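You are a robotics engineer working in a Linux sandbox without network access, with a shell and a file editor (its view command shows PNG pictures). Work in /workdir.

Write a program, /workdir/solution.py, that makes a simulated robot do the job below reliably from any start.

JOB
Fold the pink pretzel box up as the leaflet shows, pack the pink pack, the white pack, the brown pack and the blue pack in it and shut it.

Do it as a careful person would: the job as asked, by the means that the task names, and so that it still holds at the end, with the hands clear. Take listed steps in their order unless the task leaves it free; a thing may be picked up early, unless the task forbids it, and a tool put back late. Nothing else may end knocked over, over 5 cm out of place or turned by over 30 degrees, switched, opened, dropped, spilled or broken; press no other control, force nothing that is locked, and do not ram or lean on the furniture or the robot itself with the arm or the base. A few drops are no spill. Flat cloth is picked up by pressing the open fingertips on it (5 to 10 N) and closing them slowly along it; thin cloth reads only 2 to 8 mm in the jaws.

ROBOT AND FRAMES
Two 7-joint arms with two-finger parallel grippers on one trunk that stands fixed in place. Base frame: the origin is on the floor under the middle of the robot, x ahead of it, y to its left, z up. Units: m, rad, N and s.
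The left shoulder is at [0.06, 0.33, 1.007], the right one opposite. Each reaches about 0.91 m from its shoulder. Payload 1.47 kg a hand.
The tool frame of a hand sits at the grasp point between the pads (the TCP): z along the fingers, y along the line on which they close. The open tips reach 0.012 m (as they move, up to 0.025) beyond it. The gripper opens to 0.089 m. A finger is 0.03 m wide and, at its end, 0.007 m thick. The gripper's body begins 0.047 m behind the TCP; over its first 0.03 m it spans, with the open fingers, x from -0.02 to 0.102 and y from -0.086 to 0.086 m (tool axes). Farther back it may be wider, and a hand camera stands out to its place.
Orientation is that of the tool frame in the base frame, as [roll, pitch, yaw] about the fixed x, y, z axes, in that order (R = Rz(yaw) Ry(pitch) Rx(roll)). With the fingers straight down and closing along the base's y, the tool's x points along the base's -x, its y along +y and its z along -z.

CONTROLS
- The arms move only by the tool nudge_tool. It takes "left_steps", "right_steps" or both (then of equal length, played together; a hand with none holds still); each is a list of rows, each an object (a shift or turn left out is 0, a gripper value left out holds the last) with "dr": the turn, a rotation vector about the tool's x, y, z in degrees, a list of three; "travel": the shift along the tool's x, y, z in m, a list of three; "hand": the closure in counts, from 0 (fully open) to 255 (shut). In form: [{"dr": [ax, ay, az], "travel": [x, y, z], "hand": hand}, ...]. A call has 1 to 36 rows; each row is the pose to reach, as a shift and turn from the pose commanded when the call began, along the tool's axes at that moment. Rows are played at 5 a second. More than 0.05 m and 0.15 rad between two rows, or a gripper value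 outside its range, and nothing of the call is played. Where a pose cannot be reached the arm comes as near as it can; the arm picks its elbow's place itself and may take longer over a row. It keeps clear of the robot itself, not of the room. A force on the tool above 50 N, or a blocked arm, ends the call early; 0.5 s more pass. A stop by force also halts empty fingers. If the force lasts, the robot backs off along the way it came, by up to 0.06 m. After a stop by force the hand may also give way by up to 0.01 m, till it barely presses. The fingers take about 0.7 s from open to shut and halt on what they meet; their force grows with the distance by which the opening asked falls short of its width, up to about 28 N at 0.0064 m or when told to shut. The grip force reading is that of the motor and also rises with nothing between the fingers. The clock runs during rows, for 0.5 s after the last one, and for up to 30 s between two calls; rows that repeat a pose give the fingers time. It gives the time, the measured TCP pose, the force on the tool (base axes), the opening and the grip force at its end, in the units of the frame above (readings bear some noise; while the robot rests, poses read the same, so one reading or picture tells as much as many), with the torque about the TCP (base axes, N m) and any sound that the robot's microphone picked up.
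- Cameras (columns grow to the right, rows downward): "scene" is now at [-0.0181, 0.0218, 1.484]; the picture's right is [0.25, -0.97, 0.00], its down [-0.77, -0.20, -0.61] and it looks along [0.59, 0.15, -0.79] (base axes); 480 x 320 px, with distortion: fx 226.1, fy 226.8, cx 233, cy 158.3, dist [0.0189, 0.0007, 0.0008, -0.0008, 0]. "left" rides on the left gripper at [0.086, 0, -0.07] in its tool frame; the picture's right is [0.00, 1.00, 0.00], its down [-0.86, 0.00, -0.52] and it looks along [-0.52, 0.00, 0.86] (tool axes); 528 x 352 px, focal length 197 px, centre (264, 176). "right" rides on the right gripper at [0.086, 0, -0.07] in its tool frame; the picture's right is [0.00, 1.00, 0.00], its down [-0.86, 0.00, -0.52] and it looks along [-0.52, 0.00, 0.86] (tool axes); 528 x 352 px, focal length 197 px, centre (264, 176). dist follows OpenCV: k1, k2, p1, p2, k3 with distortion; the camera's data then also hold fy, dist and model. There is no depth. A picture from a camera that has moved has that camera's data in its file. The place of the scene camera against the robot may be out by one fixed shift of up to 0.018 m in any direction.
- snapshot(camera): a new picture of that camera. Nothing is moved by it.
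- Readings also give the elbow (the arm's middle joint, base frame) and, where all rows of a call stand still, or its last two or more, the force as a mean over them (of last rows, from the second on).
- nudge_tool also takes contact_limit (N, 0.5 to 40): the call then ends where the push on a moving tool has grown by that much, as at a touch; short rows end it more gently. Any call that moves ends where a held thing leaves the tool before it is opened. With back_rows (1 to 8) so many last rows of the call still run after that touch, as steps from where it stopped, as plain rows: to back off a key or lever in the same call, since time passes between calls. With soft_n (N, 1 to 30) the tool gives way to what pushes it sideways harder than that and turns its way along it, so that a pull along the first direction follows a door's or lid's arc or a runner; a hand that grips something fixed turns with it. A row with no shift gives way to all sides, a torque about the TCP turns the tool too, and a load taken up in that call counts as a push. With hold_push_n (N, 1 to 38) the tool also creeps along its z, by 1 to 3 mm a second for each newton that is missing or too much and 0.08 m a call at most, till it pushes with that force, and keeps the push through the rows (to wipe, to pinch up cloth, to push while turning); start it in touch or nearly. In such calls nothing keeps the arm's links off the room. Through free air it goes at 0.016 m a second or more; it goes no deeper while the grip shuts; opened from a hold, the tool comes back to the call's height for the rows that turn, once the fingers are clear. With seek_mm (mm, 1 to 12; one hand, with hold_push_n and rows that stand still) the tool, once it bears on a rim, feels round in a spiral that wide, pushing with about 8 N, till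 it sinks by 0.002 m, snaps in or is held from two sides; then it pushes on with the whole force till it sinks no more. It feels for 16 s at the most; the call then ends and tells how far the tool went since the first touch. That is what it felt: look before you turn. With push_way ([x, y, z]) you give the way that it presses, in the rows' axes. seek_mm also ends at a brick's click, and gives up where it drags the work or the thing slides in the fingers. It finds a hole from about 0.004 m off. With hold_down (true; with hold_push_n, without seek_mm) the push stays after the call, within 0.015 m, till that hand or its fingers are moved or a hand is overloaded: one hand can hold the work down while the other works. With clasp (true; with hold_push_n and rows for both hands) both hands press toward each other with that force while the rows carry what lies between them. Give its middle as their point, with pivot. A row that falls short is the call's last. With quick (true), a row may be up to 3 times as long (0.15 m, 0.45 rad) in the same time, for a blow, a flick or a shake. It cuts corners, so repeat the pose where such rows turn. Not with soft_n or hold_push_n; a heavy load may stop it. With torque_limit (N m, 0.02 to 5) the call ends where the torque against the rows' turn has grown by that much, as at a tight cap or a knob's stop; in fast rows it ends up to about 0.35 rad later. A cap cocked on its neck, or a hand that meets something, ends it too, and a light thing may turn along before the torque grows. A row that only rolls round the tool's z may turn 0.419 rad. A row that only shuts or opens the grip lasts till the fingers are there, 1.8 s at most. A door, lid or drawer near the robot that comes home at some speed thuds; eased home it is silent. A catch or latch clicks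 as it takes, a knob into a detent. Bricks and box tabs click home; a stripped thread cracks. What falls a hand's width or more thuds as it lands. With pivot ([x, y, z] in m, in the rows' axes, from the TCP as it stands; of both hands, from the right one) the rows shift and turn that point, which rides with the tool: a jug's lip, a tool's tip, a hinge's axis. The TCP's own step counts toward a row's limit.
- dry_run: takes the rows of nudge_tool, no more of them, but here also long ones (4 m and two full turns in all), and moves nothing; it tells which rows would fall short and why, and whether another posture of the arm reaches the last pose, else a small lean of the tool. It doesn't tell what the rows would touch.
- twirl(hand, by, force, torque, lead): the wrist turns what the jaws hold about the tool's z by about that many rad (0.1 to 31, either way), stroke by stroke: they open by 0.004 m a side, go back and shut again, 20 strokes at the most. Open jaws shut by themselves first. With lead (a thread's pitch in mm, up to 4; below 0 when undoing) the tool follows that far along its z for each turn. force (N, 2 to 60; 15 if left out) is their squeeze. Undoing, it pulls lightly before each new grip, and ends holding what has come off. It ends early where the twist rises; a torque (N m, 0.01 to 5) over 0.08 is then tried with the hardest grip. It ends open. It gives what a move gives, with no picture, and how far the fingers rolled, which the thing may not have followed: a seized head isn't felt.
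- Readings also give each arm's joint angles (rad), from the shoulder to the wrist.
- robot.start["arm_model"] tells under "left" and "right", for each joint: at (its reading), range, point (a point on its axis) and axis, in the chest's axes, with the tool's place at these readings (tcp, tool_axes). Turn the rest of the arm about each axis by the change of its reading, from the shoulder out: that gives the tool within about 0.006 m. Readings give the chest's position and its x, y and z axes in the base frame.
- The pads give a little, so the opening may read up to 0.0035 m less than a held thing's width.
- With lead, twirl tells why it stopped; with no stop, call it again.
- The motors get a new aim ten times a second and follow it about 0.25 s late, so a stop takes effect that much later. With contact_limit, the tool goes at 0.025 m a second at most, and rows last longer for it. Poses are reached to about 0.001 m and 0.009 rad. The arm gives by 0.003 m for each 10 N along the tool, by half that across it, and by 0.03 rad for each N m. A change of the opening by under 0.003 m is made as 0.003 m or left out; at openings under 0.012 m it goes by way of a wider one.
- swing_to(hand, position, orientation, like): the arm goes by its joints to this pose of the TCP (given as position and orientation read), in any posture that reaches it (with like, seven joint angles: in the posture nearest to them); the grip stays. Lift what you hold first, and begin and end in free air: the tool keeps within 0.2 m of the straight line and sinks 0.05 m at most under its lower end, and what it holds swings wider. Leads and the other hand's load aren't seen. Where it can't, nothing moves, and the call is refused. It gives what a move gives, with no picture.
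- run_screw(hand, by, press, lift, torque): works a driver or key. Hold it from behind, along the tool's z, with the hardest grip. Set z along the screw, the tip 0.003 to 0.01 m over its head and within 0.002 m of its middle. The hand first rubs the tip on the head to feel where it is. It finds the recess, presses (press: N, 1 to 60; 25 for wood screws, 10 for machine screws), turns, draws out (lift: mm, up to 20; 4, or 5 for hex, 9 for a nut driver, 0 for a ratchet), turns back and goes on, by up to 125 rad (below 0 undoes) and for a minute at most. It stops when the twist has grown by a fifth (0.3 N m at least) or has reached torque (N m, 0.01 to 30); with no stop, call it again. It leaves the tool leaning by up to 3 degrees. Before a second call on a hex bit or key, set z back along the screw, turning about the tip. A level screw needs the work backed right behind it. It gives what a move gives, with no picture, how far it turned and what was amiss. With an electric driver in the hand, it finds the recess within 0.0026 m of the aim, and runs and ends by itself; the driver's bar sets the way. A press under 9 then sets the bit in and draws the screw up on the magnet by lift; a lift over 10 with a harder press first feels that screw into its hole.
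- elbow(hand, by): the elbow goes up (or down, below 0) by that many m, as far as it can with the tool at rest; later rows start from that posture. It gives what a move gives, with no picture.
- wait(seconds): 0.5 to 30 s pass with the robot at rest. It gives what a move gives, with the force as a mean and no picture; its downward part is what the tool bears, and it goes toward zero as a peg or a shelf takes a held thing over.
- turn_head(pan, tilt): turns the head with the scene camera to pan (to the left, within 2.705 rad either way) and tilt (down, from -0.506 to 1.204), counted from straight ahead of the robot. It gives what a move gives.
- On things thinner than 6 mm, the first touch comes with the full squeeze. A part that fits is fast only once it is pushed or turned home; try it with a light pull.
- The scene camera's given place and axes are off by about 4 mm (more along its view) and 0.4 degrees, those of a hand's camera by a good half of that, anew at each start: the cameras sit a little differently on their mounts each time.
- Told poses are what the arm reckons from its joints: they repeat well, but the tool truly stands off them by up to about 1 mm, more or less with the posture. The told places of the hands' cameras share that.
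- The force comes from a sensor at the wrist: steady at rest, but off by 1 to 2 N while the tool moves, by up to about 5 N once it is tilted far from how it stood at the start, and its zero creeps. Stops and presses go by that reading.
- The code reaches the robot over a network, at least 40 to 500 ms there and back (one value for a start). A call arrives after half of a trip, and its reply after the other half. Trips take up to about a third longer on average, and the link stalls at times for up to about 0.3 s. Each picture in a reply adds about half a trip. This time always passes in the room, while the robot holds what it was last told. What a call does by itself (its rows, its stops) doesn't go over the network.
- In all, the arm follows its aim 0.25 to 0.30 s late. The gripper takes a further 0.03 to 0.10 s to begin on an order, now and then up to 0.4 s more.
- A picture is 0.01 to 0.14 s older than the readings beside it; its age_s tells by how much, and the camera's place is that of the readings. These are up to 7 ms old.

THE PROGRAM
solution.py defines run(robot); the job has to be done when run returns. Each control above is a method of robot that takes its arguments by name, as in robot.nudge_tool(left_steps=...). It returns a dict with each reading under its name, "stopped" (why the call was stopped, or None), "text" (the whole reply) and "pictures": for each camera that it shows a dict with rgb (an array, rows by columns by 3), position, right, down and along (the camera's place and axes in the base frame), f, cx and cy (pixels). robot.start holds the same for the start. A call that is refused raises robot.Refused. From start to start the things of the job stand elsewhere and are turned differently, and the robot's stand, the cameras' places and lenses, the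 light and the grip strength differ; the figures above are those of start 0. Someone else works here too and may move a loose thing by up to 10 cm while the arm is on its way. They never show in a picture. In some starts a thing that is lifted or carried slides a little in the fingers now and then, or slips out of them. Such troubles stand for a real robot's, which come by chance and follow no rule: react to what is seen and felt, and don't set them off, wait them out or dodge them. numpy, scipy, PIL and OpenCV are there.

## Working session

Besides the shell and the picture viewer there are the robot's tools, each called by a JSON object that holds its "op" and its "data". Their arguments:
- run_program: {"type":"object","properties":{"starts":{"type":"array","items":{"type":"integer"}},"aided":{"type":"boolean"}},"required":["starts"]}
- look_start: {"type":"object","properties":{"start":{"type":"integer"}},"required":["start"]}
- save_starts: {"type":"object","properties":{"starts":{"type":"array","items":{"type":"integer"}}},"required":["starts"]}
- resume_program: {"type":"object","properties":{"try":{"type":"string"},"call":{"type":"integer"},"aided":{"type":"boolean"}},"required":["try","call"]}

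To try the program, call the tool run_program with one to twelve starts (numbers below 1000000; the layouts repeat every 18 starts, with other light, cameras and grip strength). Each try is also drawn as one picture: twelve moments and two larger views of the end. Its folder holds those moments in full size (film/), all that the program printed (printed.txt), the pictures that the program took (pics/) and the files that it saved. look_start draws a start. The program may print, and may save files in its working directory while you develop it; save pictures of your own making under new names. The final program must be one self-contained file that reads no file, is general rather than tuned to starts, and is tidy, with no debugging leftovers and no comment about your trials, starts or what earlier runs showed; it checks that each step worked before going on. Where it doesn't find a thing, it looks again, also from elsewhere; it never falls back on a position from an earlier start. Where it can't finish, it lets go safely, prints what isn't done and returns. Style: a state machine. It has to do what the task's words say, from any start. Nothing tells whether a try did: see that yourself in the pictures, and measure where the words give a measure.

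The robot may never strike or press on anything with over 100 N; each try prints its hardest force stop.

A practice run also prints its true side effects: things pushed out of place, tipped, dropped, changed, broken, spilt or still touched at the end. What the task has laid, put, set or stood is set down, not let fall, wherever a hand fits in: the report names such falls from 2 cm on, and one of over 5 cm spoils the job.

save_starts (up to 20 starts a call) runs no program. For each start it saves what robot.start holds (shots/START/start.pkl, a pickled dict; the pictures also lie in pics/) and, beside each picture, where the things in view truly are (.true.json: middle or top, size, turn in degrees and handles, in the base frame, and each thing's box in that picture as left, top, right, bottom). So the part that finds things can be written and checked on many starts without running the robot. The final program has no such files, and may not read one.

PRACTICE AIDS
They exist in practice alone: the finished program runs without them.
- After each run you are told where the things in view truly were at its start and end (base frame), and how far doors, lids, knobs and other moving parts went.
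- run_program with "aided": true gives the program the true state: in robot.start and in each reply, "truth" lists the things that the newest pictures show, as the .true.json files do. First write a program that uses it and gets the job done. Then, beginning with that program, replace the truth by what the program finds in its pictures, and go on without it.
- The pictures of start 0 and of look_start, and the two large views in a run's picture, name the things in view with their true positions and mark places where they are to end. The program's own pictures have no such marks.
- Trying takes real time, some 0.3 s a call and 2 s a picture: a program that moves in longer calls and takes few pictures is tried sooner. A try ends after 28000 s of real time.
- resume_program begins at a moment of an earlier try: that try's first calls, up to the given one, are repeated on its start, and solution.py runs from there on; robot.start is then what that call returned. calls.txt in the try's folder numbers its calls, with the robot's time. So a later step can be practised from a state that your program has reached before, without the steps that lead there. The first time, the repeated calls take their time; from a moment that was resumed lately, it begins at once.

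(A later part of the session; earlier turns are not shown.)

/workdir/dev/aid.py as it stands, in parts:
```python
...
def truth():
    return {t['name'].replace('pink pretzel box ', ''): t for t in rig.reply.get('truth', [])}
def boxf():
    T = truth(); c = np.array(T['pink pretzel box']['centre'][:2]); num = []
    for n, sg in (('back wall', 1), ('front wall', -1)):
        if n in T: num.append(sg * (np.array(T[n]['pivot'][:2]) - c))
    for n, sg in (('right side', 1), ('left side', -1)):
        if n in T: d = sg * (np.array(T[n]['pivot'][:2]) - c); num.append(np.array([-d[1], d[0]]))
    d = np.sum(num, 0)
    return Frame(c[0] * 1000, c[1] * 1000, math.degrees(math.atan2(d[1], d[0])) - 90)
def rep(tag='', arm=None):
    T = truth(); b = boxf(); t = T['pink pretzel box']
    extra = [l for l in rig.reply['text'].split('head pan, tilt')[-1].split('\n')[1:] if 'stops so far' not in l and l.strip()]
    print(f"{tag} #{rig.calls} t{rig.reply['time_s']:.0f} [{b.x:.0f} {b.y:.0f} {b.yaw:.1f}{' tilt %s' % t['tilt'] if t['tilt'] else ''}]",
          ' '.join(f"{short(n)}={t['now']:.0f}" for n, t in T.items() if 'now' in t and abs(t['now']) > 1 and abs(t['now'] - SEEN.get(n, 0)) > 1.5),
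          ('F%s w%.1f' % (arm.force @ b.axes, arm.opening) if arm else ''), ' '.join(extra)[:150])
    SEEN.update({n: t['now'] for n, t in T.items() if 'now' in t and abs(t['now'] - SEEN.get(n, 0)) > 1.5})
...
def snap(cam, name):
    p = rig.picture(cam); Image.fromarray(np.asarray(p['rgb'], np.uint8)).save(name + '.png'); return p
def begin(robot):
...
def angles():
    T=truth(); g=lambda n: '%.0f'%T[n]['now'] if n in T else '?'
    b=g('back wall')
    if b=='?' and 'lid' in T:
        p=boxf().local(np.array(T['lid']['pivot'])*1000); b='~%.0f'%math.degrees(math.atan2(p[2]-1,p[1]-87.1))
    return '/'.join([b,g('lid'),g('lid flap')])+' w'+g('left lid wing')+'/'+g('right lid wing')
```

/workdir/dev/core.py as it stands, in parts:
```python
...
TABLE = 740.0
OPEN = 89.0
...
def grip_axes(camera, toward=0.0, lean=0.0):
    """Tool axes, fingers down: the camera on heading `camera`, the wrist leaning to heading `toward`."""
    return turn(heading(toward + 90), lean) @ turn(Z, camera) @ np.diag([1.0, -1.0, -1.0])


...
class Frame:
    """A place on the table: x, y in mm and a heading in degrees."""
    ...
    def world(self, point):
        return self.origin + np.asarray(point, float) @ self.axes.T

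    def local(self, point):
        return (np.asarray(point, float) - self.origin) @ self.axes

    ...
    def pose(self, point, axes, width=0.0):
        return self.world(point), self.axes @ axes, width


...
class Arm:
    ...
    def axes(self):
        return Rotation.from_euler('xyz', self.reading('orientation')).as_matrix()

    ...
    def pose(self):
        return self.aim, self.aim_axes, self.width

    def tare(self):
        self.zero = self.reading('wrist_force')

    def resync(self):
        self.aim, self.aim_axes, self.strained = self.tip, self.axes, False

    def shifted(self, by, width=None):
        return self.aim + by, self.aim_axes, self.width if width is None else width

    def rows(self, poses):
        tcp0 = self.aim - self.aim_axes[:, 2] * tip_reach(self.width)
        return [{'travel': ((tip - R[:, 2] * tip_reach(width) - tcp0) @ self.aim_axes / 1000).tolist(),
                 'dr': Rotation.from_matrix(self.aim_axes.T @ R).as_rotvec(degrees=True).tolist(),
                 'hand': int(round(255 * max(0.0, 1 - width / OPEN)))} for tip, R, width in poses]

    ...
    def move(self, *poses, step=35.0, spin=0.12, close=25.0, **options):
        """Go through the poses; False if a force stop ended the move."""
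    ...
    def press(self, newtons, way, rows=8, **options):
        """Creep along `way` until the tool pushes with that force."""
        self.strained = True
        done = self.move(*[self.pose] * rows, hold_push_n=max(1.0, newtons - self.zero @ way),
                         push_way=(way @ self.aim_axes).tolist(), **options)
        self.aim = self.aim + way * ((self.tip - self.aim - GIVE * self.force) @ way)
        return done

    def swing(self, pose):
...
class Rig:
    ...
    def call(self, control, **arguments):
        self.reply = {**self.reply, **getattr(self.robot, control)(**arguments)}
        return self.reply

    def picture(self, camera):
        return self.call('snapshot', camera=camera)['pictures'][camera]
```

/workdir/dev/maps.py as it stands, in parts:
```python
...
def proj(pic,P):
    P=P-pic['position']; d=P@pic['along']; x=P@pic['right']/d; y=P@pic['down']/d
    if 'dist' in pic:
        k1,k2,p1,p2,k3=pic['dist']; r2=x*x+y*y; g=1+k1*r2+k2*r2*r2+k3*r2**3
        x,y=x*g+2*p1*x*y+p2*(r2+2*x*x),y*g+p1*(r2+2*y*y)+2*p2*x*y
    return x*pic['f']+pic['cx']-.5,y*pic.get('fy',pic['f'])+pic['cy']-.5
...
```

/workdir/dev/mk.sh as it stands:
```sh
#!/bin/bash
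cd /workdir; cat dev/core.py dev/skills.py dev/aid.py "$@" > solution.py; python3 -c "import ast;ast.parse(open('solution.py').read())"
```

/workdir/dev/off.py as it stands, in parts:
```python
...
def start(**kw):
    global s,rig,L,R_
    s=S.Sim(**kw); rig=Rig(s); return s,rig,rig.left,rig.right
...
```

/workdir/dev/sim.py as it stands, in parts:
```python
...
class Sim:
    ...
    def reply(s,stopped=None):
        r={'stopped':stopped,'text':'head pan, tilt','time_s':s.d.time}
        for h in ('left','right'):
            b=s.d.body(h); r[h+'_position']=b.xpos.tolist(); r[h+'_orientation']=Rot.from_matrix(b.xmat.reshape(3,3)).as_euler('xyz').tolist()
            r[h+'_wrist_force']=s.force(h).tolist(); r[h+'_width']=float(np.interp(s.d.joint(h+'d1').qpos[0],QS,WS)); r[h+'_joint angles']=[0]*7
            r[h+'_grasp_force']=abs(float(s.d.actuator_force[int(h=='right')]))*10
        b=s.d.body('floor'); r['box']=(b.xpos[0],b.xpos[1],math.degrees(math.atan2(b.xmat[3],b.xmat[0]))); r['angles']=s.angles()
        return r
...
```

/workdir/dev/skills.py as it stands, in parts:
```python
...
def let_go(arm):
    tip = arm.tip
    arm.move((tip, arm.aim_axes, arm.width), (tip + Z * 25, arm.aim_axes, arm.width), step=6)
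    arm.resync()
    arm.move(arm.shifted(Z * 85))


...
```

{"op": "resume_program", "data": {"try": "040_start7", "call": 295, "aided": true}}

```text
start 7: the program ran to its end; ended at 501 s after 31 calls; force stops 0; side effects: wb box roll is still touched; wb box lid is still touched; wb box flap is still touched; picture: runs/041_start7/film.png
truly, at the start (base frame, m): pink pretzel box middle [0.465, 0.055, 0.741], turned 6.0 degrees; pink pack middle [0.476, -0.217, 0.75], turned -96.0 degrees; pink pretzel box inside top [0.465, 0.056, 0.742], turned 6.0 degrees; white pack middle [0.384, -0.176, 0.75], turned 12.0 degrees; brown pack middle [0.593, -0.194, 0.75], turned 177.0 degrees; blue pack middle [0.692, -0.148, 0.75], turned -115.0 degrees; pink pretzel box left side middle [0.355, 0.044, 0.741], turned to -0.0 degrees (shut 90.0, open 0.0); pink pretzel box left front ear middle [0.366, -0.069, 0.741], turned to 0.0 degrees (shut 90.0, open 0.0); pink pretzel box left back ear middle [0.344, 0.157, 0.741], turned to 0.0 degrees (shut 90.0, open 0.0); pink pretzel box front wall middle [0.476, -0.059, 0.741], turned to -0.0 degrees (shut 90.0, open 0.0); pink pretzel box back wall middle [0.454, 0.168, 0.741], turned to -0.0 degrees (shut 90.0, open 0.0); pink pretzel box wall top middle [0.479, -0.088, 0.741], turned to -0.0 degrees (shut 90.0, open 0.0); pink pretzel box inner wall middle [0.481, -0.117, 0.741], turned to -0.0 degrees (shut 90.0, open 0.0); pink pretzel box right side middle [0.575, 0.065, 0.741], turned to 0.0 degrees (shut 90.0, open 0.0); pink pretzel box right front ear middle [0.586, -0.048, 0.741], turned to -0.0 degrees (shut 90.0, open 0.0); pink pretzel box right back ear middle [0.564, 0.178, 0.741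], turned to 0.0 degrees (shut 90.0, open 0.0)
truly, at the end (base frame, m): pink pretzel box middle [0.433, 0.054, 0.741], turned 8.0 degrees; pink pretzel box wall top middle [0.445, -0.03, 0.795], turned to 86.4 degrees (shut 90.0, open 0.0); pink pretzel box lid flap middle [0.444, -0.023, 0.803], turned to 99.3 degrees (shut 90.0, open 0.0); pink pretzel box lid middle [0.432, 0.058, 0.81], turned to 79.0 degrees (shut 90.0, open 0.0); pink pretzel box front wall middle [0.445, -0.032, 0.768], turned to 90.5 degrees (shut 90.0, open 0.0); pink pretzel box right front ear middle [0.499, -0.022, 0.768], turned to 90.0 degrees (shut 90.0, open 0.0); pink pretzel box left lid wing middle [0.354, 0.039, 0.79], turned to 89.5 degrees (shut 90.0, open 0.0); pink pretzel box right lid wing middle [0.513, 0.062, 0.79], turned to 89.6 degrees (shut 90.0, open 0.0); pink pretzel box back wall middle [0.421, 0.14, 0.768], turned to 90.4 degrees (shut 90.0, open 0.0); pink pretzel box left side middle [0.35, 0.042, 0.768], turned to 89.4 degrees (shut 90.0, open 0.0); pink pretzel box right side middle [0.516, 0.065, 0.768], turned to 89.9 degrees (shut 90.0, open 0.0); pink pretzel box right back ear middle [0.475, 0.145, 0.768], turned to 90.0 degrees (shut 90.0, open 0.0); box leaflet middle [0.847, 0.154, 0.873], turned -80.0 degrees; white tray middle [0.56, -0.44, 0.75], turned -90.0 degrees
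truly, parts that move: pink pretzel box left side turns from 90 (shut) to 0 (open) degrees: -0 at the start, -0 to 89.4 on the way, 89.4 at the end; pink pretzel box left front ear turns from 90 (shut) to 0 (open) degrees: 0 at the start, 0 to 90 on the way, 90 at the end; pink pretzel box left back ear turns from 90 (shut) to 0 (open) degrees: 0 at the start, 0 to 90.9 on the way, 90.9 at the end; pink pretzel box front wall turns from 90 (shut) to 0 (open) degrees: -0 at the start, -0 to 90.5 on the way, 90.5 at the end; pink pretzel box back wall turns from 90 (shut) to 0 (open) degrees: -0 at the start, -0 to 90.5 on the way, 90.4 at the end; pink pretzel box wall top turns from 90 (shut) to 0 (open) degrees: -0 at the start, -0 to 86.4 on the way, 86.4 at the end; pink pretzel box inner wall turns from 90 (shut) to 0 (open) degrees: -0 at the start, -0 to 92.8 on the way, 92.8 at the end; pink pretzel box right side turns from 90 (shut) to 0 (open) degrees: 0 at the start, 0 to 89.9 on the way, 89.9 at the end
start #1 t478 [432 54 8.1] wt=86 iw=93 lf=89 lfe=90 l=37 llw=90 rlw=90 rs=90 ls=89 bw=47  
ramp #4 t484 [432 54 8.1]  F[-3.8 -1.  12.4] w89.3 
[  0.5 -93.9  53.3]
(135, 60)45/44/? w90/90 #6 t486 [432 54 7.9] fw=90 l=44 bw=45 lbe=91 rbe=90 F[0.5 0.4 1.7] w0.0 
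(128, 32)51/38/? w90/90 #8 t487 [432 54 7.9] bw=51 l=38 F[0.4 0.6 1.4] w0.0 
(110, 33)71/23/? w90/90 #10 t488 [433 54 8.2] bw=71 l=23 F[-4.4  6.5 14.5] w0.0 
(94.5, 35)90/23/? w90/? #12 t489 [433 54 7.8] bw=90 F[-0.5  1.4  0.3] w0.0 
(94, 50)88/24/? w90/90 #14 t490 [433 54 7.9] bw=88 F[0.2 1.1 1.4] w0.0 
(90, 42, 12)90/28/? w90/90 #16 t492 [433 54 7.9] bw=90 l=28 F[0.3 1.1 0.8] w0.0 
   R [-2.6 -2.1 12.5]
(90, 52, 18)90/40/? w90/90 #18 t493 [433 54 7.9] l=40 F[-0.   1.2  1.6] w0.0 
   R [-2.3 -1.8 11.1]
(90, 62, 28)90/54/89 w90/? #20 t495 [433 54 7.9] l=54 F[-0.3  0.7  3. ] w0.0 
   R [-2.4 -2.  11.2]
(90, 69, 45)90/64/89 w90/? #22 t496 [433 54 7.9] l=64 F[-0.3  1.   1.7] w0.0 
   R [-2.3 -1.7 11. ]
(90, 74, 60)90/70/98 w90/90 #24 t497 [433 54 7.9] lf=98 l=70 F[-0.4  0.8  2.8] w0.0 
   R [-2.4 -1.8 11.7]
(90, 78, 70)90/75/100 w90/90 #26 t499 [433 54 7.9] lf=100 l=75 F[0.3 1.4 1.5] w0.0 
   R [-2.3 -1.9 11.1]
(90, 83, 75)90/79/99 w90/90 #28 t500 [433 54 8.0] l=79 F[-0.2  0.8  1.7] w0.0 
   R [-1.8 -1.2 10.7]
```

```bash
cd /workdir && tail -6 runs/041_start7/calls.txt
cat > dev/t2.py <<'E'
def run(robot):
    rig,L,R=begin(robot)
    B=boxf(); rep('start'); L.width=0; R.width=OPEN; L.resync(); R.resync()
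    R.move(R.shifted(B.axes@(0,-4,6)),R.shifted(B.axes@(0,-20,40)),R.shifted(B.axes@(0,-110,80)),step=10); rig.picture('scene'); rep('off '+angles(),L)
    at=lambda v,z,lean=0: B.pose((0,v,z),grip_axes(0,90,lean))
    L.move(at(-20,70),at(-55,70),step=8); rig.picture('left'); rep(angles(),L); L.tare()
    for f in (3,8,16):
        L.press(f,-Z); rig.picture('left'); rep(str(f)+' '+angles(),L); print(B.local(L.tip), rig.reply.get('heard'))
    let_go(L)
    for i in range(3):
        rig.call('wait',seconds=3); rig.picture('left'); rep(angles())
    snap('right','b'); snap('left','a'); snap('scene','c')
E
dev/mk.sh dev/t2.py
```

```text
321 499.4 s snapshot
322 500.4 s nudge_tool
323 500.4 s snapshot
324 500.5 s snapshot
325 500.7 s snapshot
326 500.9 s snapshot
```

{"op": "resume_program", "data": {"try": "041_start7", "call": 323, "aided": true}}

```text
start 7: the program crashed; ended at 501 s after 1 calls; force stops 0; side effects: wb box roll is still touched; wb box lid is still touched; wb box flap is still touched; picture: runs/042_start7/film.png
truly, at the start (base frame, m): pink pretzel box middle [0.465, 0.055, 0.741], turned 6.0 degrees; pink pack middle [0.476, -0.217, 0.75], turned -96.0 degrees; pink pretzel box inside top [0.465, 0.056, 0.742], turned 6.0 degrees; white pack middle [0.384, -0.176, 0.75], turned 12.0 degrees; brown pack middle [0.593, -0.194, 0.75], turned 177.0 degrees; blue pack middle [0.692, -0.148, 0.75], turned -115.0 degrees; pink pretzel box left side middle [0.355, 0.044, 0.741], turned to -0.0 degrees (shut 90.0, open 0.0); pink pretzel box left front ear middle [0.366, -0.069, 0.741], turned to 0.0 degrees (shut 90.0, open 0.0); pink pretzel box left back ear middle [0.344, 0.157, 0.741], turned to 0.0 degrees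 (shut 90.0, open 0.0); pink pretzel box front wall middle [0.476, -0.059, 0.741], turned to -0.0 degrees (shut 90.0, open 0.0); pink pretzel box back wall middle [0.454, 0.168, 0.741], turned to -0.0 degrees (shut 90.0, open 0.0); pink pretzel box wall top middle [0.479, -0.088, 0.741], turned to -0.0 degrees (shut 90.0, open 0.0); pink pretzel box inner wall middle [0.481, -0.117, 0.741], turned to -0.0 degrees (shut 90.0, open 0.0); pink pretzel box right side middle [0.575, 0.065, 0.741], turned to 0.0 degrees (shut 90.0, open 0.0); pink pretzel box right front ear middle [0.586, -0.048, 0.741], turned to -0.0 degrees (shut 90.0, open 0.0); pink pretzel box right back ear middle [0.564, 0.178, 0.741], turned to 0.0 degrees (shut 90.0, open 0.0)
truly, at the end (base frame, m): pink pretzel box wall top middle [0.445, -0.03, 0.795], turned to 86.4 degrees (shut 90.0, open 0.0); pink pretzel box lid flap middle [0.444, -0.023, 0.803], turned to 99.3 degrees (shut 90.0, open 0.0); pink pretzel box lid middle [0.432, 0.058, 0.81], turned to 79.0 degrees (shut 90.0, open 0.0); pink pretzel box front wall middle [0.445, -0.032, 0.768], turned to 90.5 degrees (shut 90.0, open 0.0); pink pretzel box left lid wing middle [0.354, 0.039, 0.79], turned to 89.5 degrees (shut 90.0, open 0.0); pink pretzel box left side middle [0.35, 0.042, 0.768], turned to 89.4 degrees (shut 90.0, open 0.0); pink pretzel box right side middle [0.516, 0.065, 0.768], turned to 89.9 degrees (shut 90.0, open 0.0); box leaflet middle [0.847, 0.154, 0.873], turned -80.0 degrees; white tray middle [0.56, -0.44, 0.75], turned -90.0 degrees
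truly, parts that move: pink pretzel box left side turns from 90 (shut) to 0 (open) degrees: -0 at the start, -0 to 89.4 on the way, 89.4 at the end; pink pretzel box left front ear turns from 90 (shut) to 0 (open) degrees: 0 at the start, 0 to 0 on the way, 0 at the end; pink pretzel box left back ear turns from 90 (shut) to 0 (open) degrees: 0 at the start, 0 to 90.9 on the way, 90.9 at the end; pink pretzel box front wall turns from 90 (shut) to 0 (open) degrees: -0 at the start, -0 to 90.5 on the way, 90.5 at the end; pink pretzel box back wall turns from 90 (shut) to 0 (open) degrees: -0 at the start, -0 to 90.5 on the way, 90.5 at the end; pink pretzel box wall top turns from 90 (shut) to 0 (open) degrees: -0 at the start, -0 to 86.4 on the way, 86.4 at the end; pink pretzel box inner wall turns from 90 (shut) to 0 (open) degrees: -0 at the start, -0 to 92.8 on the way, 92.8 at the end; pink pretzel box right side turns from 90 (shut) to 0 (open) degrees: 0 at the start, 0 to 89.9 on the way, 89.9 at the end
Traceback (most recent call last):
  File "solution.py", line 480, in run
    B=boxf(); rep('start'); L.width=0; R.width=OPEN; L.resync(); R.resync()
  File "solution.py", line 433, in boxf
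    T = truth(); c = np.array(T['pink pretzel box']['centre'][:2]); num = []
                              ~^^^^^^^^^^^^^^^^^^^^
KeyError: 'pink pretzel box'
```

```bash
cd /workdir && python3 - <<'E'
s=open('dev/aid.py').read()
s=s.replace("def boxf():\n    T = truth(); c =","LAST=[Frame(433,54,8)]\ndef boxf():\n    try: LAST[0]=boxf_()\n    except Exception: pass\n    return LAST[0]\ndef boxf_():\n    T = truth(); c =")
s=s.replace("t = T['pink pretzel box']\n","t = T.get('pink pretzel box',{'tilt':0})\n")
open('dev/aid.py','w').write(s)
E
dev/mk.sh dev/t2.py
```

```text
(no output)
```

{"op": "resume_program", "data": {"try": "041_start7", "call": 323, "aided": true}}

```text
start 7: the program ran to its end; ended at 529 s after 22 calls; force stops 0; side effects: none; picture: runs/043_start7/film.png
truly, at the start (base frame, m): pink pretzel box middle [0.465, 0.055, 0.741], turned 6.0 degrees; pink pack middle [0.476, -0.217, 0.75], turned -96.0 degrees; pink pretzel box inside top [0.465, 0.056, 0.742], turned 6.0 degrees; white pack middle [0.384, -0.176, 0.75], turned 12.0 degrees; brown pack middle [0.593, -0.194, 0.75], turned 177.0 degrees; blue pack middle [0.692, -0.148, 0.75], turned -115.0 degrees; pink pretzel box left side middle [0.355, 0.044, 0.741], turned to -0.0 degrees (shut 90.0, open 0.0); pink pretzel box left front ear middle [0.366, -0.069, 0.741], turned to 0.0 degrees (shut 90.0, open 0.0); pink pretzel box left back ear middle [0.344, 0.157, 0.741], turned to 0.0 degrees (shut 90.0, open 0.0); pink pretzel box front wall middle [0.476, -0.059, 0.741], turned to -0.0 degrees (shut 90.0, open 0.0); pink pretzel box back wall middle [0.454, 0.168, 0.741], turned to -0.0 degrees (shut 90.0, open 0.0); pink pretzel box wall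 top middle [0.479, -0.088, 0.741], turned to -0.0 degrees (shut 90.0, open 0.0); pink pretzel box inner wall middle [0.481, -0.117, 0.741], turned to -0.0 degrees (shut 90.0, open 0.0); pink pretzel box right side middle [0.575, 0.065, 0.741], turned to 0.0 degrees (shut 90.0, open 0.0); pink pretzel box right front ear middle [0.586, -0.048, 0.741], turned to -0.0 degrees (shut 90.0, open 0.0); pink pretzel box right back ear middle [0.564, 0.178, 0.741], turned to 0.0 degrees (shut 90.0, open 0.0)
truly, at the end (base frame, m): pink pretzel box middle [0.433, 0.053, 0.741], turned 8.0 degrees; pink pretzel box wall top middle [0.445, -0.031, 0.795], turned to 86.4 degrees (shut 90.0, open 0.0); pink pretzel box lid middle [0.433, 0.059, 0.8], turned to 89.0 degrees (shut 90.0, open 0.0); pink pretzel box lid flap middle [0.445, -0.025, 0.782], turned to 90.2 degrees (shut 90.0, open 0.0); pink pretzel box inner wall middle [0.445, -0.028, 0.769], turned to 92.8 degrees (shut 90.0, open 0.0); pink pretzel box front wall middle [0.446, -0.033, 0.768], turned to 89.5 degrees (shut 90.0, open 0.0); pink pretzel box left lid wing middle [0.354, 0.043, 0.779], turned to 89.5 degrees (shut 90.0, open 0.0); pink pretzel box right lid wing middle [0.513, 0.065, 0.779], turned to 89.6 degrees (shut 90.0, open 0.0); pink pretzel box left side middle [0.351, 0.041, 0.768], turned to 89.4 degrees (shut 90.0, open 0.0); pink pretzel box right side middle [0.516, 0.065, 0.768], turned to 89.9 degrees (shut 90.0, open 0.0); pink pretzel box back wall middle [0.421, 0.141, 0.768], turned to 87.6 degrees (shut 90.0, open 0.0); pink pretzel box right back ear middle [0.476, 0.145, 0.768], turned to 89.5 degrees (shut 90.0, open 0.0); white tray middle [0.56, -0.44, 0.75], turned -90.0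 degrees; box leaflet middle [0.847, 0.154, 0.873], turned -80.0 degrees
truly, parts that move: pink pretzel box left side turns from 90 (shut) to 0 (open) degrees: -0 at the start, -0 to 89.4 on the way, 89.4 at the end; pink pretzel box left front ear turns from 90 (shut) to 0 (open) degrees: 0 at the start, 0 to 0 on the way, 0 at the end; pink pretzel box left back ear turns from 90 (shut) to 0 (open) degrees: 0 at the start, 0 to 0 on the way, 0 at the end; pink pretzel box front wall turns from 90 (shut) to 0 (open) degrees: -0 at the start, -0 to 90.4 on the way, 89.5 at the end; pink pretzel box back wall turns from 90 (shut) to 0 (open) degrees: -0 at the start, -0 to 90.5 on the way, 87.6 at the end; pink pretzel box wall top turns from 90 (shut) to 0 (open) degrees: -0 at the start, -0 to 86.4 on the way, 86.4 at the end; pink pretzel box inner wall turns from 90 (shut) to 0 (open) degrees: -0 at the start, -0 to 92.8 on the way, 92.8 at the end; pink pretzel box right side turns from 90 (shut) to 0 (open) degrees: 0 at the start, 0 to 89.9 on the way, 89.9 at the end
start #1 t500 [433 54 7.9] wt=86 lf=99 l=79 fw=90 rfe=90 llw=90 rlw=90 bw=90 ls=89 rs=90 rbe=90  
  SHORT right [-2.7 -0.9 -5.7]
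off 90/79/97 w90/90 #3 t504 [433 54 7.9] lf=97 F[-0.   0.4  1.3] w0.0 
90/85/94 w90/90 #5 t507 [433 54 7.9] lf=94 l=85 F[0.  0.3 1.2] w0.0 
3 90/87/93 w90/90 #7 t509 [433 54 7.9] lf=93 iw=93 l=87 F[0.1 0.1 0.2] w0.0 
[ -0.7 -55.5  62.5] None
8 90/92/89 w90/90 #9 t512 [433 54 7.9] lf=89 l=92 F[-1.4  2.1  8.4] w0.0 
[ -0.4 -55.3  50.3] None
16 90/92/89 w90/90 #11 t514 [433 53 8.3]  F[-4.7  4.5 16.8] w0.0 
[ -0.1 -55.8  50. ] None
88/89/90 w90/90 #15 t521 [433 53 8.3] l=89 bw=88  
88/89/90 w90/90 #17 t524 [433 53 8.3]   
88/89/90 w90/90 #19 t528 [433 53 8.3]
```

View /workdir/runs/043_start7/a.png

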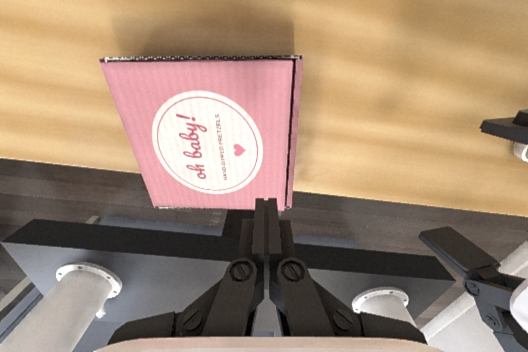

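```bash
cd /workdir
cat runs/024_start7/solution.py | sed -n '/^def run/,$p'; echo ----; cat runs/025_start7/solution.py | sed -n '/^def run/,$p'; echo ----;  cat runs/027_start7/solution.py | sed -n '/^def run/,$p'; echo ----; cat runs/029_start7/solution.py | sed -n '/^def run/,$p'; echo ----; cat runs/032_start7/solution.py | sed -n '/^def run/,$p'; echo ----; cat runs/039_start7/solution.py | sed -n '/^def run/,$p'
```

```text
def run(robot):
    rig,L,R=begin(robot)
    B=boxf(); rep('start'); A=lambda n: truth()[n]['now']
    L.move(L.shifted(0*Z,OPEN)); R.move(R.shifted(0*Z,0))
    L.swing((np.array([500,350,980.]),grip_axes(0),OPEN))
    hold(R,B,0,-45,270,35); rep('hold',R)
    for su,yaw in ((1,0),(-1,180)):
        B=boxf(); H=B.child(su*83.5,40,yaw)
        L.swing(outer_pad(H,90-yaw,62,85))
        print(fold_panel(L,H,90-yaw,54,149,overhang=su<0)); rep('fold')
    B=boxf()
    L.move(L.shifted(Z*20,0)); L.swing(B.pose((-120,130,100),grip_axes(0)))
    for su in (-1,1):
        for _ in fold_ear(L,B,su,1): rep('in',L)
        rep('ear')
    L.move(L.shifted(Z*60))
    snap('left','a')
    let_go(R); R.swing(B.pose((0,-200,150),grip_axes(0))); rep('free')
    B=boxf(); hold(L,B,0,45,90,30); rep('hold',L); B=boxf()
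    for su in (-1,1):
        for _ in fold_ear(R,B,su,-1): rep('in',R)
        rep('ear')
    R.move(R.shifted(Z*60,OPEN))
    snap('right','b'); snap('scene','c'); rep('state')
    H=boxf().child(25,-87.1,-90); names=['front wall','wall top','inner wall']
    at=lambda r,z: outer_pad(H,90,r,z)
    R.swing(at(118,90)); off=meet_edge(R,H,90,112); print(off)
    for a in np.linspace(3,39,13):
        R.move(at(*chain_end((54,4.7,53.2),(.8*a,a,a))+off))
        r,_,z=H.local(R.tip)+turn(Y,4)@X*OPEN/2; f=R.force@H.axes; a=[A(n) for n in names]
        e=chain_end([54,4.7,53.2],a)+(0,.8); t=math.radians(sum(a)); d=np.array([r,z])-e
        print(f"[{'/'.join('%.0f'%x for x in a)}: {d[0]:.1f} {d[1]:.1f} F{f[0]:.1f},{f[2]:.1f}]",end='')
        if np.linalg.norm(f)<1: break
    R.move(R.shifted(H.axes@np.array([25,0,5]))); R.move(at(125,90)); print(' set',[A(n) for n in names])
----
def run(robot):
    rig,L,R=begin(robot)
    B=boxf(); rep('start'); A=lambda n: truth()[n]['now']
    H=boxf().child(25,-87.1,-90); names=['front wall','wall top','inner wall']
    at=lambda r,z: outer_pad(H,90,r,z)
    R.swing(at(118,90))
    for k in range(3):
        off=meet_edge(R,H,90,112,seat=False,push=7)
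        for a in np.linspace(4,40,10):
            R.move(at(*chain_end((54,4.7,53.2),(.8*a,a,a))+off))
            r,_,z=H.local(R.tip)+R.axes[:,1]@H.axes*np.sign(R.axes[:,1]@H.axes[:,0])*OPEN/2; f=R.force@H.axes; a=[A(n) for n in names]
            e=chain_end([54,4.7,53.2],a)+(0,.8); t=math.radians(sum(a)); d=np.array([r,z])-e
            print(f"[{'/'.join('%.0f'%x for x in a)}: {d[0]:.1f} {d[1]:.1f} F{f[0]:.1f},{f[2]:.1f}]",end='')
            if np.linalg.norm(f)<1: break
        R.move(R.shifted(H.axes@np.array([25,0,5]))); R.move(at(125,90)); R.resync(); print(' set',[A(n) for n in names])
        if A('wall top')>12: break
    rep('end')
----
def run(robot):
    rig,L,R=begin(robot)
    B=boxf(); rep('start')
    L.aim=L.aim-Z*15
    R.move(R.shifted(Z*20,0)); R.swing(B.pose((140,-40,110),grip_axes(0)))
    for su in (1,-1): raise_side(R,B,su,-40); rep('side')
    R.swing(outer_pad(B.child(0,-87.1,-90),90,125,110,4,0))
    let_go(L); B=boxf(); hold_ears(L,B); rep('ears',L); print(B.local(L.tip))
    H=boxf().child(0,-87.1,-90)
    for _ in roll_front(R,H):
        rep('roll',R)
        if rig.reply['stopped'] or np.linalg.norm(R.force)>25: break
    snap('right','a'); rep('end')
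----
def run(robot):
    rig,L,R=begin(robot)
    B=boxf(); rep('start')
    H=boxf().child(0,-87.1,-90)
    for state in ((90, 250, 36, 8), (90, 260, 36, 3), (90, 266, 36, 0), (90, 270, 36, 0)):
        R.move(straddle(H, 90, *state), step=8, close=6); rep('roll',R)
    print(H.local(R.tip))
    R.move(R.shifted(0*Z,3)); rep('pinch',R); print(R.reading('grasp_force'))
    R.move(R.shifted(0*Z,26)); rep('open',R)
    R.move(R.shifted(Z*70)); rep('up',R)
    L.aim=L.aim-Z*10
    let_go(L); rep('free')
    snap('right','a'); snap('left','b'); snap('scene','c'); rep('end')
    print([ (n,t['now']) for n,t in truth().items() if 'now' in t])
----
def run(robot):
    rig,L,R=begin(robot)
    B=boxf(); rep('start')
    H=boxf().child(0,-87.1,-90)
    def A():
        t=rig.reply['text']; 
        print('   ',[truth()[n]['now'] for n in ('front wall','wall top','inner wall')], H.local(R.tip), R.reading('grasp_force'), [l for l in t.split('\n') if not re.match('(left|right|chest|head|time)',l)])
    at=lambda r,z,w: H.pose((r,0,z),grip_axes(90),w)
    R.width=0; R.resync(); R.strained=True
    for z in (14,8):
        R.move(at(-2.4,z,0),step=3); rep('down',R); A()
    R.move(at(-2.4,8,9)); rep('loose',R); A()
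    R.move(at(-2.4,14,26)); rep('open',R); A()
    R.move(R.shifted(Z*70)); R.move(at(-2.4,70,0)); R.move(at(-2.4,59,0),step=4); R.tare()
    for f in (8,16,28):
        R.press(f,-Z); rep('press',R); A()
    R.move(at(-2.4,70,0),step=5); rep('up',R); A()
    print(truth()['inner wall'], list(rig.reply))
----
def run(robot):
    rig,L,R=begin(robot)
    B=boxf(); rep('start')
    L.aim=L.aim-Z*10; L.width=OPEN
    let_go(L); R.width=0; R.resync(); B=boxf()
    R.move(wall_grip(B,75,30)); R.tare(); R.move(wall_grip(B,25,30),step=15); R.move(wall_grip(B,25,0)); rep('grip',R)
    T=Frame(433,57,8)
    R.move(wall_grip(B,27),wall_grip(T,27),wall_grip(T,24),step=10,spin=.04); rep('posed',R)
    for su in (1,-1):
        for _ in tuck_ear(L,boxf(),su): rep('pinched',L)
        rep('tucked')
    L.move(L.shifted(B.axes@np.array([0,120,30]),OPEN))
    R.move(R.shifted(0*Z,30)); R.move(R.shifted(Z*70)); R.move(R.shifted(0*Z,0)); B=boxf(); rep('off')
    hold(R,B,40,-10,290,8,newtons=30); rep('hold',R); print(B.local(R.tip))
    for _ in raise_back(L,boxf()):
        rig.picture('scene'); rep(angles(),L); print('    R',B.local(R.tip),R.force)
    L.move(L.shifted(Z*10,OPEN)); let_go(R); rig.picture('left'); rep('free '+angles())
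    B=boxf(); R.move(R.shifted(Z*60)); hold(R,B,0,185,270,25); rig.picture('left'); rep('hold '+angles(),R)
    fold_flap(L,boxf())
    for su,yaw in ((1,0),(-1,180)):
        for k in range(3):
            H=boxf().child(su*80,262,yaw)
            L.swing(outer_pad(H,90-yaw,53,95))
            print(fold_panel(L,H,90-yaw,45.5,175,overhang=su<0)); rig.picture('left'); rep('wing '+angles())
            if truth()['right lid wing' if su>0 else 'left lid wing']['now']>50: break
    L.move(L.shifted(Z*50)); let_go(R); snap('left','a'); rep('free '+angles()); snap('scene','b')
```

```bash
cd /workdir && cat dev/maps.py dev/ortho.py dev/mont.py; ls tmp shots/0 shots/0/pics; python3 - <<'E'
import json
d=json.load(open('shots/0/pics/000_scene.true.json'))
print(type(d), [ (t['name']) for t in (d if isinstance(d,list) else d['things'])])
for t in (d if isinstance(d,list) else d['things']):
    if 'pretzel box ' not in t['name']: print(t)
E
```

```text
import pickle,numpy as np,cv2
def proj(pic,P):
    P=P-pic['position']; d=P@pic['along']; x=P@pic['right']/d; y=P@pic['down']/d
    if 'dist' in pic:
        k1,k2,p1,p2,k3=pic['dist']; r2=x*x+y*y; g=1+k1*r2+k2*r2*r2+k3*r2**3
        x,y=x*g+2*p1*x*y+p2*(r2+2*x*x),y*g+p1*(r2+2*y*y)+2*p2*x*y
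    return x*pic['f']+pic['cx']-.5,y*pic.get('fy',pic['f'])+pic['cy']-.5
if __name__=='__main__':
  tiles=[]
  for s in range(18):
    d=pickle.load(open(f'shots/{s}/start.pkl','rb')); pic=d['pictures']['scene']
    res=0.003
    xs=np.arange(1.1,0.2,-res); ys=np.arange(0.85,-0.6,-res)
    Yg,Xg=np.meshgrid(ys,xs)
    a,b=proj(pic,np.stack([Xg,Yg,0*Xg+0.74],-1))
    im=cv2.remap(pic['rgb'][...,::-1].copy(),a.astype('f4'),b.astype('f4'),cv2.INTER_CUBIC)
    for x in np.arange(0.3,1.1,0.1):
        for y in np.arange(-0.5,0.85,0.1): cv2.circle(im,(int((0.85-y)/res),int((1.1-x)/res)),1 if abs(y)>.01 and abs(x-.5)>.01 else 2,(0,255,255),-1)
    cv2.putText(im,str(s),(5,20),0,.7,(0,255,0),2)
    tiles.append(im)
  tiles+= [0*tiles[0]]*2
  cv2.imwrite('tmp/a.png',np.vstack([np.hstack(tiles[i:i+4]) for i in range(0,20,4)]))
import json,numpy as np,cv2,sys
def ortho(png,c,yaw,z=0.742,res=0.0005,ur=(-.17,.17),vr=(-.23,.38)):
    im=cv2.imread(png); cam=json.load(open(png[:-4]+'.json'))
    u=np.arange(*ur,res); v=np.arange(*vr,res)
    V,U=np.meshgrid(v,u)
    P=np.stack([c[0]+U*np.cos(yaw)-V*np.sin(yaw),c[1]+U*np.sin(yaw)+V*np.cos(yaw),0*U+z],-1)-cam['position']
    d=P@cam['along']
    return cv2.remap(im,(P@cam['right']/d*cam['f']+cam['cx']-.5).astype('f4'),(P@cam['down']/d*cam['f']+cam['cy']-.5).astype('f4'),cv2.INTER_CUBIC)
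if __name__=='__main__':
    o=[]
    for k in ('016','018'):
        a=ortho(f'runs/002_start0/pics/{k}_left.png',(0.529,0.304),np.radians(-10.55))
        for v in range(-200,381,50): cv2.line(a,(int((v+230)*2),0),(int((v+230)*2),8),(255,255,255)); cv2.putText(a,str(v),(int((v+230)*2)-10,22),0,.4,(255,255,255))
        for u in range(-150,151,50): cv2.line(a,(0,int((u+170)*2)),(8,int((u+170)*2)),(255,255,255)); cv2.putText(a,str(u),(10,int((u+170)*2)+4),0,.4,(255,255,255))
        o.append(a)
    cv2.imwrite('tmp/a.png',np.vstack(o))
import sys
from PIL import Image
def mont(files, out, cols=2, scale=1.0):
    ims=[Image.open(f).convert('RGB') for f in files]
    ims=[im.resize((int(im.width*scale),int(im.height*scale)),Image.LANCZOS) for im in ims]
    w=max(i.width for i in ims); h=max(i.height for i in ims)
    W=Image.new('RGB',(w*cols,h*((len(ims)+cols-1)//cols)))
    for i,im in enumerate(ims): W.paste(im,(w*(i%cols),h*(i//cols)))
    W.save(out)
if __name__=='__main__':
    mont(sys.argv[4:],sys.argv[1],int(sys.argv[2]),float(sys.argv[3]))
shots/0:
pics
start.pkl

shots/0/pics:
000_left.json
000_left.png
000_left.true.json
000_right.json
000_right.png
000_right.true.json
000_scene.json
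000_scene.png
000_scene.true.json

tmp:
a.png
b.png
e1.py
e2.py
e3.py
l0.png
l1.png
l2.png
l3.png
l4.png
l5.png
l6.png
l7.png
l8.png
m.png
o.py
<class 'dict'> ['pink pretzel box', 'pink pack', 'pink pretzel box inside', 'white pack', 'brown pack', 'blue pack', 'pink pretzel box left side', 'pink pretzel box left front ear', 'pink pretzel box left back ear', 'pink pretzel box front wall', 'pink pretzel box back wall', 'pink pretzel box wall top', 'pink pretzel box inner wall', 'pink pretzel box right side', 'pink pretzel box left lid wing', 'pink pretzel box right front ear']
{'name': 'pink pretzel box', 'centre': [0.529, 0.304, 0.741], 'size': [0.167, 0.174, 0.002], 'yaw': -11.0, 'tilt': 0, 'foot_top_z': [0.74, 0.742], 'box': [172, 134, 227, 175]}
{'name': 'pink pack', 'centre': [0.572, 0.051, 0.75], 'size': [0.052, 0.074, 0.021], 'yaw': -117.0, 'tilt': 0, 'foot_top_z': [0.74, 0.761], 'box': [251, 147, 271, 166]}
{'name': 'white pack', 'centre': [0.582, -0.062, 0.75], 'size': [0.052, 0.074, 0.021], 'yaw': 173.0, 'tilt': 0, 'foot_top_z': [0.74, 0.761], 'box': [279, 151, 300, 169]}
{'name': 'brown pack', 'centre': [0.721, 0.142, 0.75], 'size': [0.052, 0.074, 0.021], 'yaw': 111.0, 'tilt': 0, 'foot_top_z': [0.74, 0.761], 'box': [241, 121, 255, 136]}
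{'name': 'blue pack', 'centre': [0.457, -0.044, 0.75], 'size': [0.052, 0.074, 0.021], 'yaw': -59.0, 'tilt': 0, 'foot_top_z': [0.74, 0.761], 'box': [271, 174, 291, 196]}
```

```bash
cd /workdir && python3 - <<'E'
import pickle,numpy as np,cv2,sys
sys.path.insert(0,'dev')
from maps import proj
tiles=[]
for s in range(18):
    d=pickle.load(open(f'shots/{s}/start.pkl','rb')); pic=d['pictures']['scene']
    res=0.003
    xs=np.arange(1.0,0.24,-res); ys=np.arange(0.80,-0.62,-res)
    Yg,Xg=np.meshgrid(ys,xs)
    a,b=proj(pic,np.stack([Xg,Yg,0*Xg+0.74],-1))
    im=cv2.remap(pic['rgb'][...,::-1].copy(),a.astype('f4'),b.astype('f4'),cv2.INTER_CUBIC)
    for x in np.arange(0.3,1.0,0.1):
        for y in np.arange(-0.6,0.8,0.1): cv2.circle(im,(int((0.8-y)/res),int((1.0-x)/res)),1 if abs(y)>.01 and abs(x-.5)>.01 else 2,(0,255,255),-1)
    cv2.putText(im,str(s),(5,20),0,.7,(0,255,0),2)
    tiles.append(im)
cv2.imwrite('tmp/a.png',np.vstack([np.hstack(tiles[i:i+3]) for i in range(0,18,3)]))
E
```

```text
(no output)
```

View /workdir/tmp/a.png

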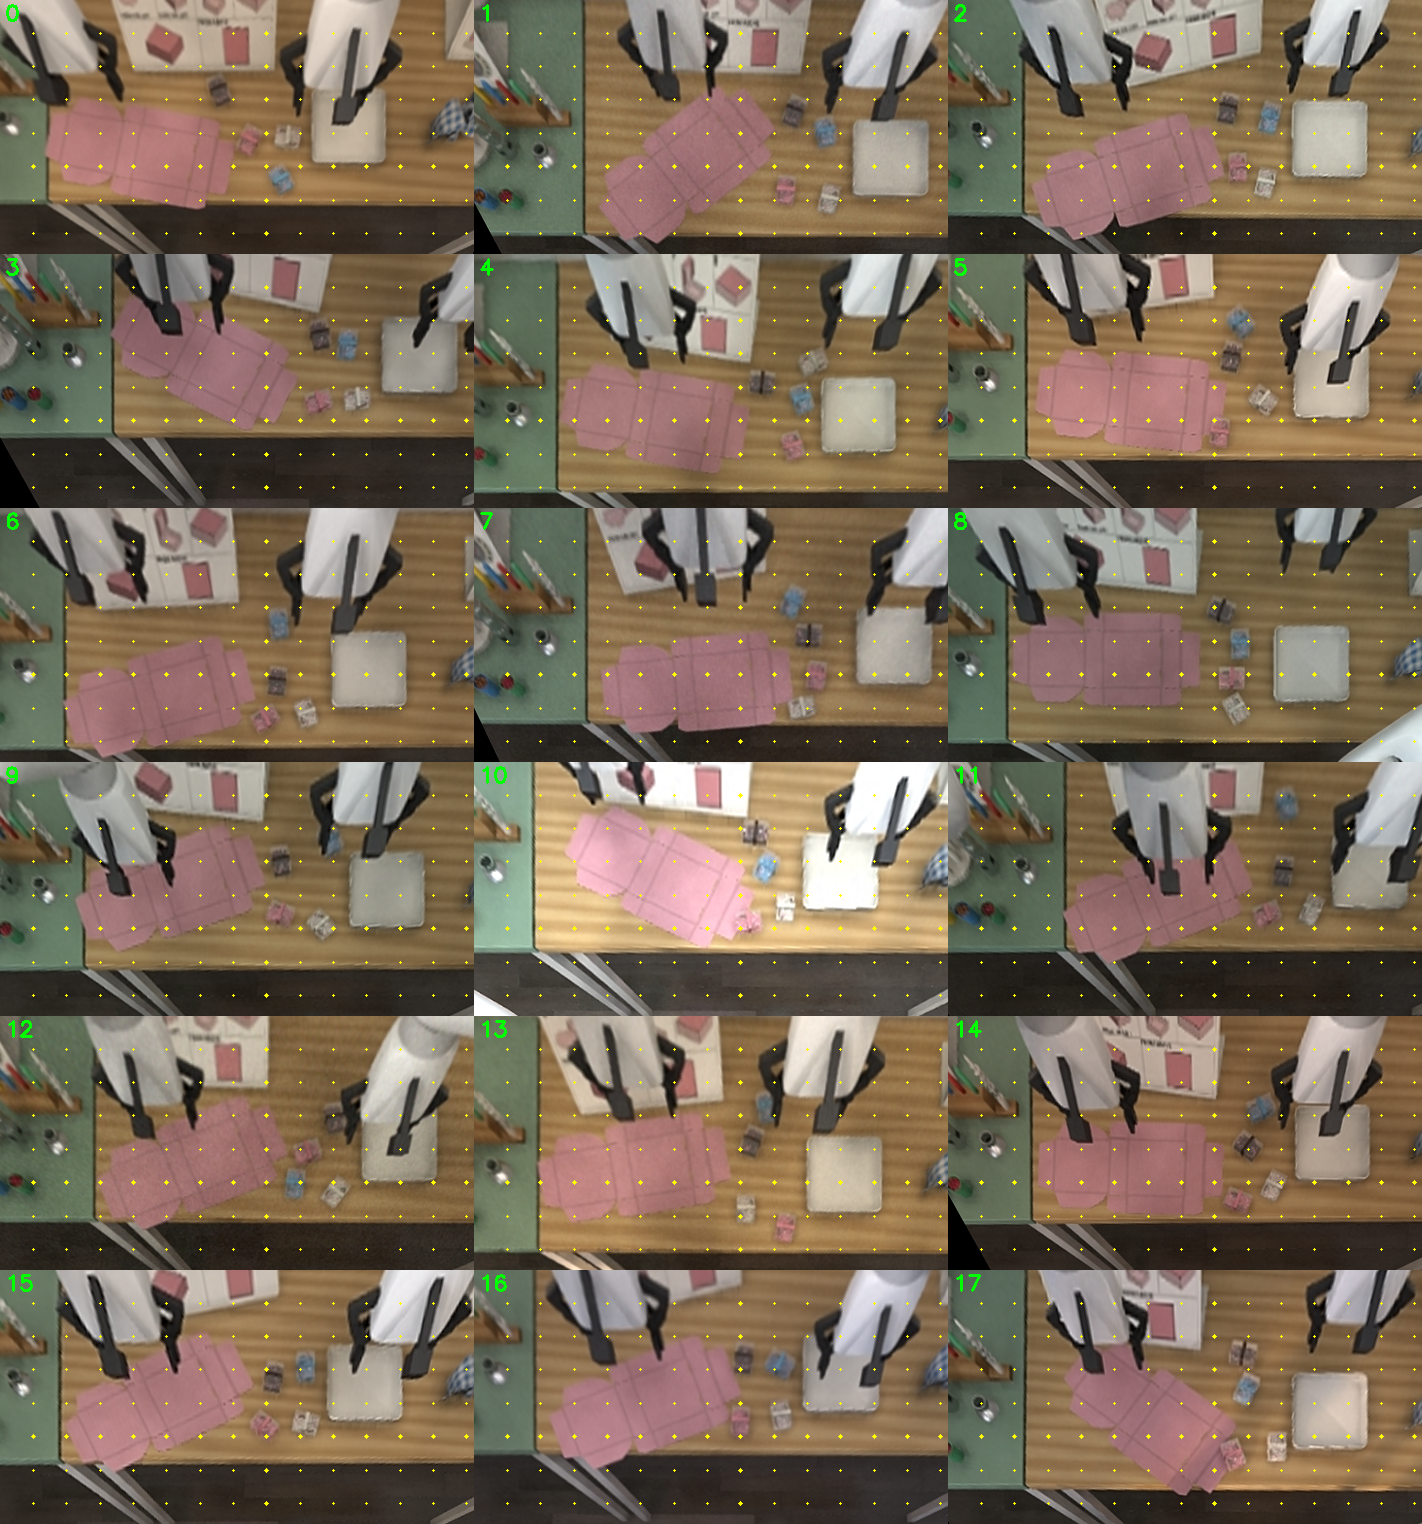

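```bash
cd /workdir && python3 - <<'E'
import json,glob,numpy as np
S=set()
for s in range(18):
    for f in glob.glob(f'shots/{s}/pics/*.true.json'):
        for t in json.load(open(f))['things']:
            if t['name'] in('pink pretzel box','white tray','box leaflet') or 'pack' in t['name']: S.add((t['name'],tuple(t['size']),tuple(t.get('foot_top_z',()))))
for s in sorted(S): print(s)
E
cat > dev/t2.py <<'E'
import pickle
def run(robot):
    rig,L,R=begin(robot)
    out={}
    def keep(name,cam):
        p=rig.picture(cam); out[name]=dict(p,truth=rig.reply.get('truth'))
    L.swing((np.array([330,600,1010.]),grip_axes(0),OPEN)); R.swing((np.array([330,-600,1010.]),grip_axes(0),OPEN))
    rig.call('turn_head',pan=0.15,tilt=0.95); keep('scene','scene')
    B=boxf(); T=truth()
    P=np.mean([t['centre'] for n,t in T.items() if 'pack' in n],0)*1000
    pk=np.array(T['pink pack']['centre'])*1000
    for name,p,h in (('packs',(P[0]-20,P[1],TABLE+200),0),('pink',(pk[0]-20,pk[1],TABLE+100),0),('R0',(B.x-60,min(B.y-60,150),TABLE+200),0),('R90',(B.x-60,min(B.y-60,150),TABLE+200),90),('R270',(B.x-60,min(B.y-120,100),TABLE+200),-90)):
        R.swing((np.array(p),grip_axes(h),OPEN)); keep(name,'right')
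    R.swing((np.array([330,-600,1010.]),grip_axes(0),OPEN))
    for name,p,h in (('L0',(-20,75,220),0),('L90',(-20,150,220),90),('L270',(-20,-20,220),-90)):
        L.swing((B.world(p),grip_axes(h),OPEN)); keep(name,'left')
    pickle.dump(out,open('survey.pkl','wb'))
    L.swing((np.array([330,330,900.]),grip_axes(90),OPEN))
    for y in (330,230,430):
        L.move((np.array([330,y,900.]),grip_axes(90),OPEN))
        poses=[(np.array([x,y,z]),grip_axes(90,180,6),OPEN) for x,z in ((330,736),(300,736),(280,736),(260,736),(240,736),(220,736),(200,736))]
        if B.x<530 and B.y>240: print(y,robot.dry_run(left_steps=L.rows(poses))['text'][:500])
E
dev/mk.sh dev/t2.py
```

```text
('blue pack', (0.052, 0.074, 0.021), (0.74, 0.761))
('brown pack', (0.052, 0.074, 0.021), (0.74, 0.761))
('pink pack', (0.052, 0.074, 0.021), (0.74, 0.761))
('pink pack', (0.052, 0.074, 0.021), (0.74, 0.764))
('pink pack', (0.052, 0.074, 0.021), (0.742, 0.763))
('pink pretzel box', (0.167, 0.174, 0.002), (0.74, 0.742))
('white pack', (0.052, 0.074, 0.021), (0.74, 0.761))
('white tray', (0.215, 0.215, 0.02), (0.74, 0.76))
```

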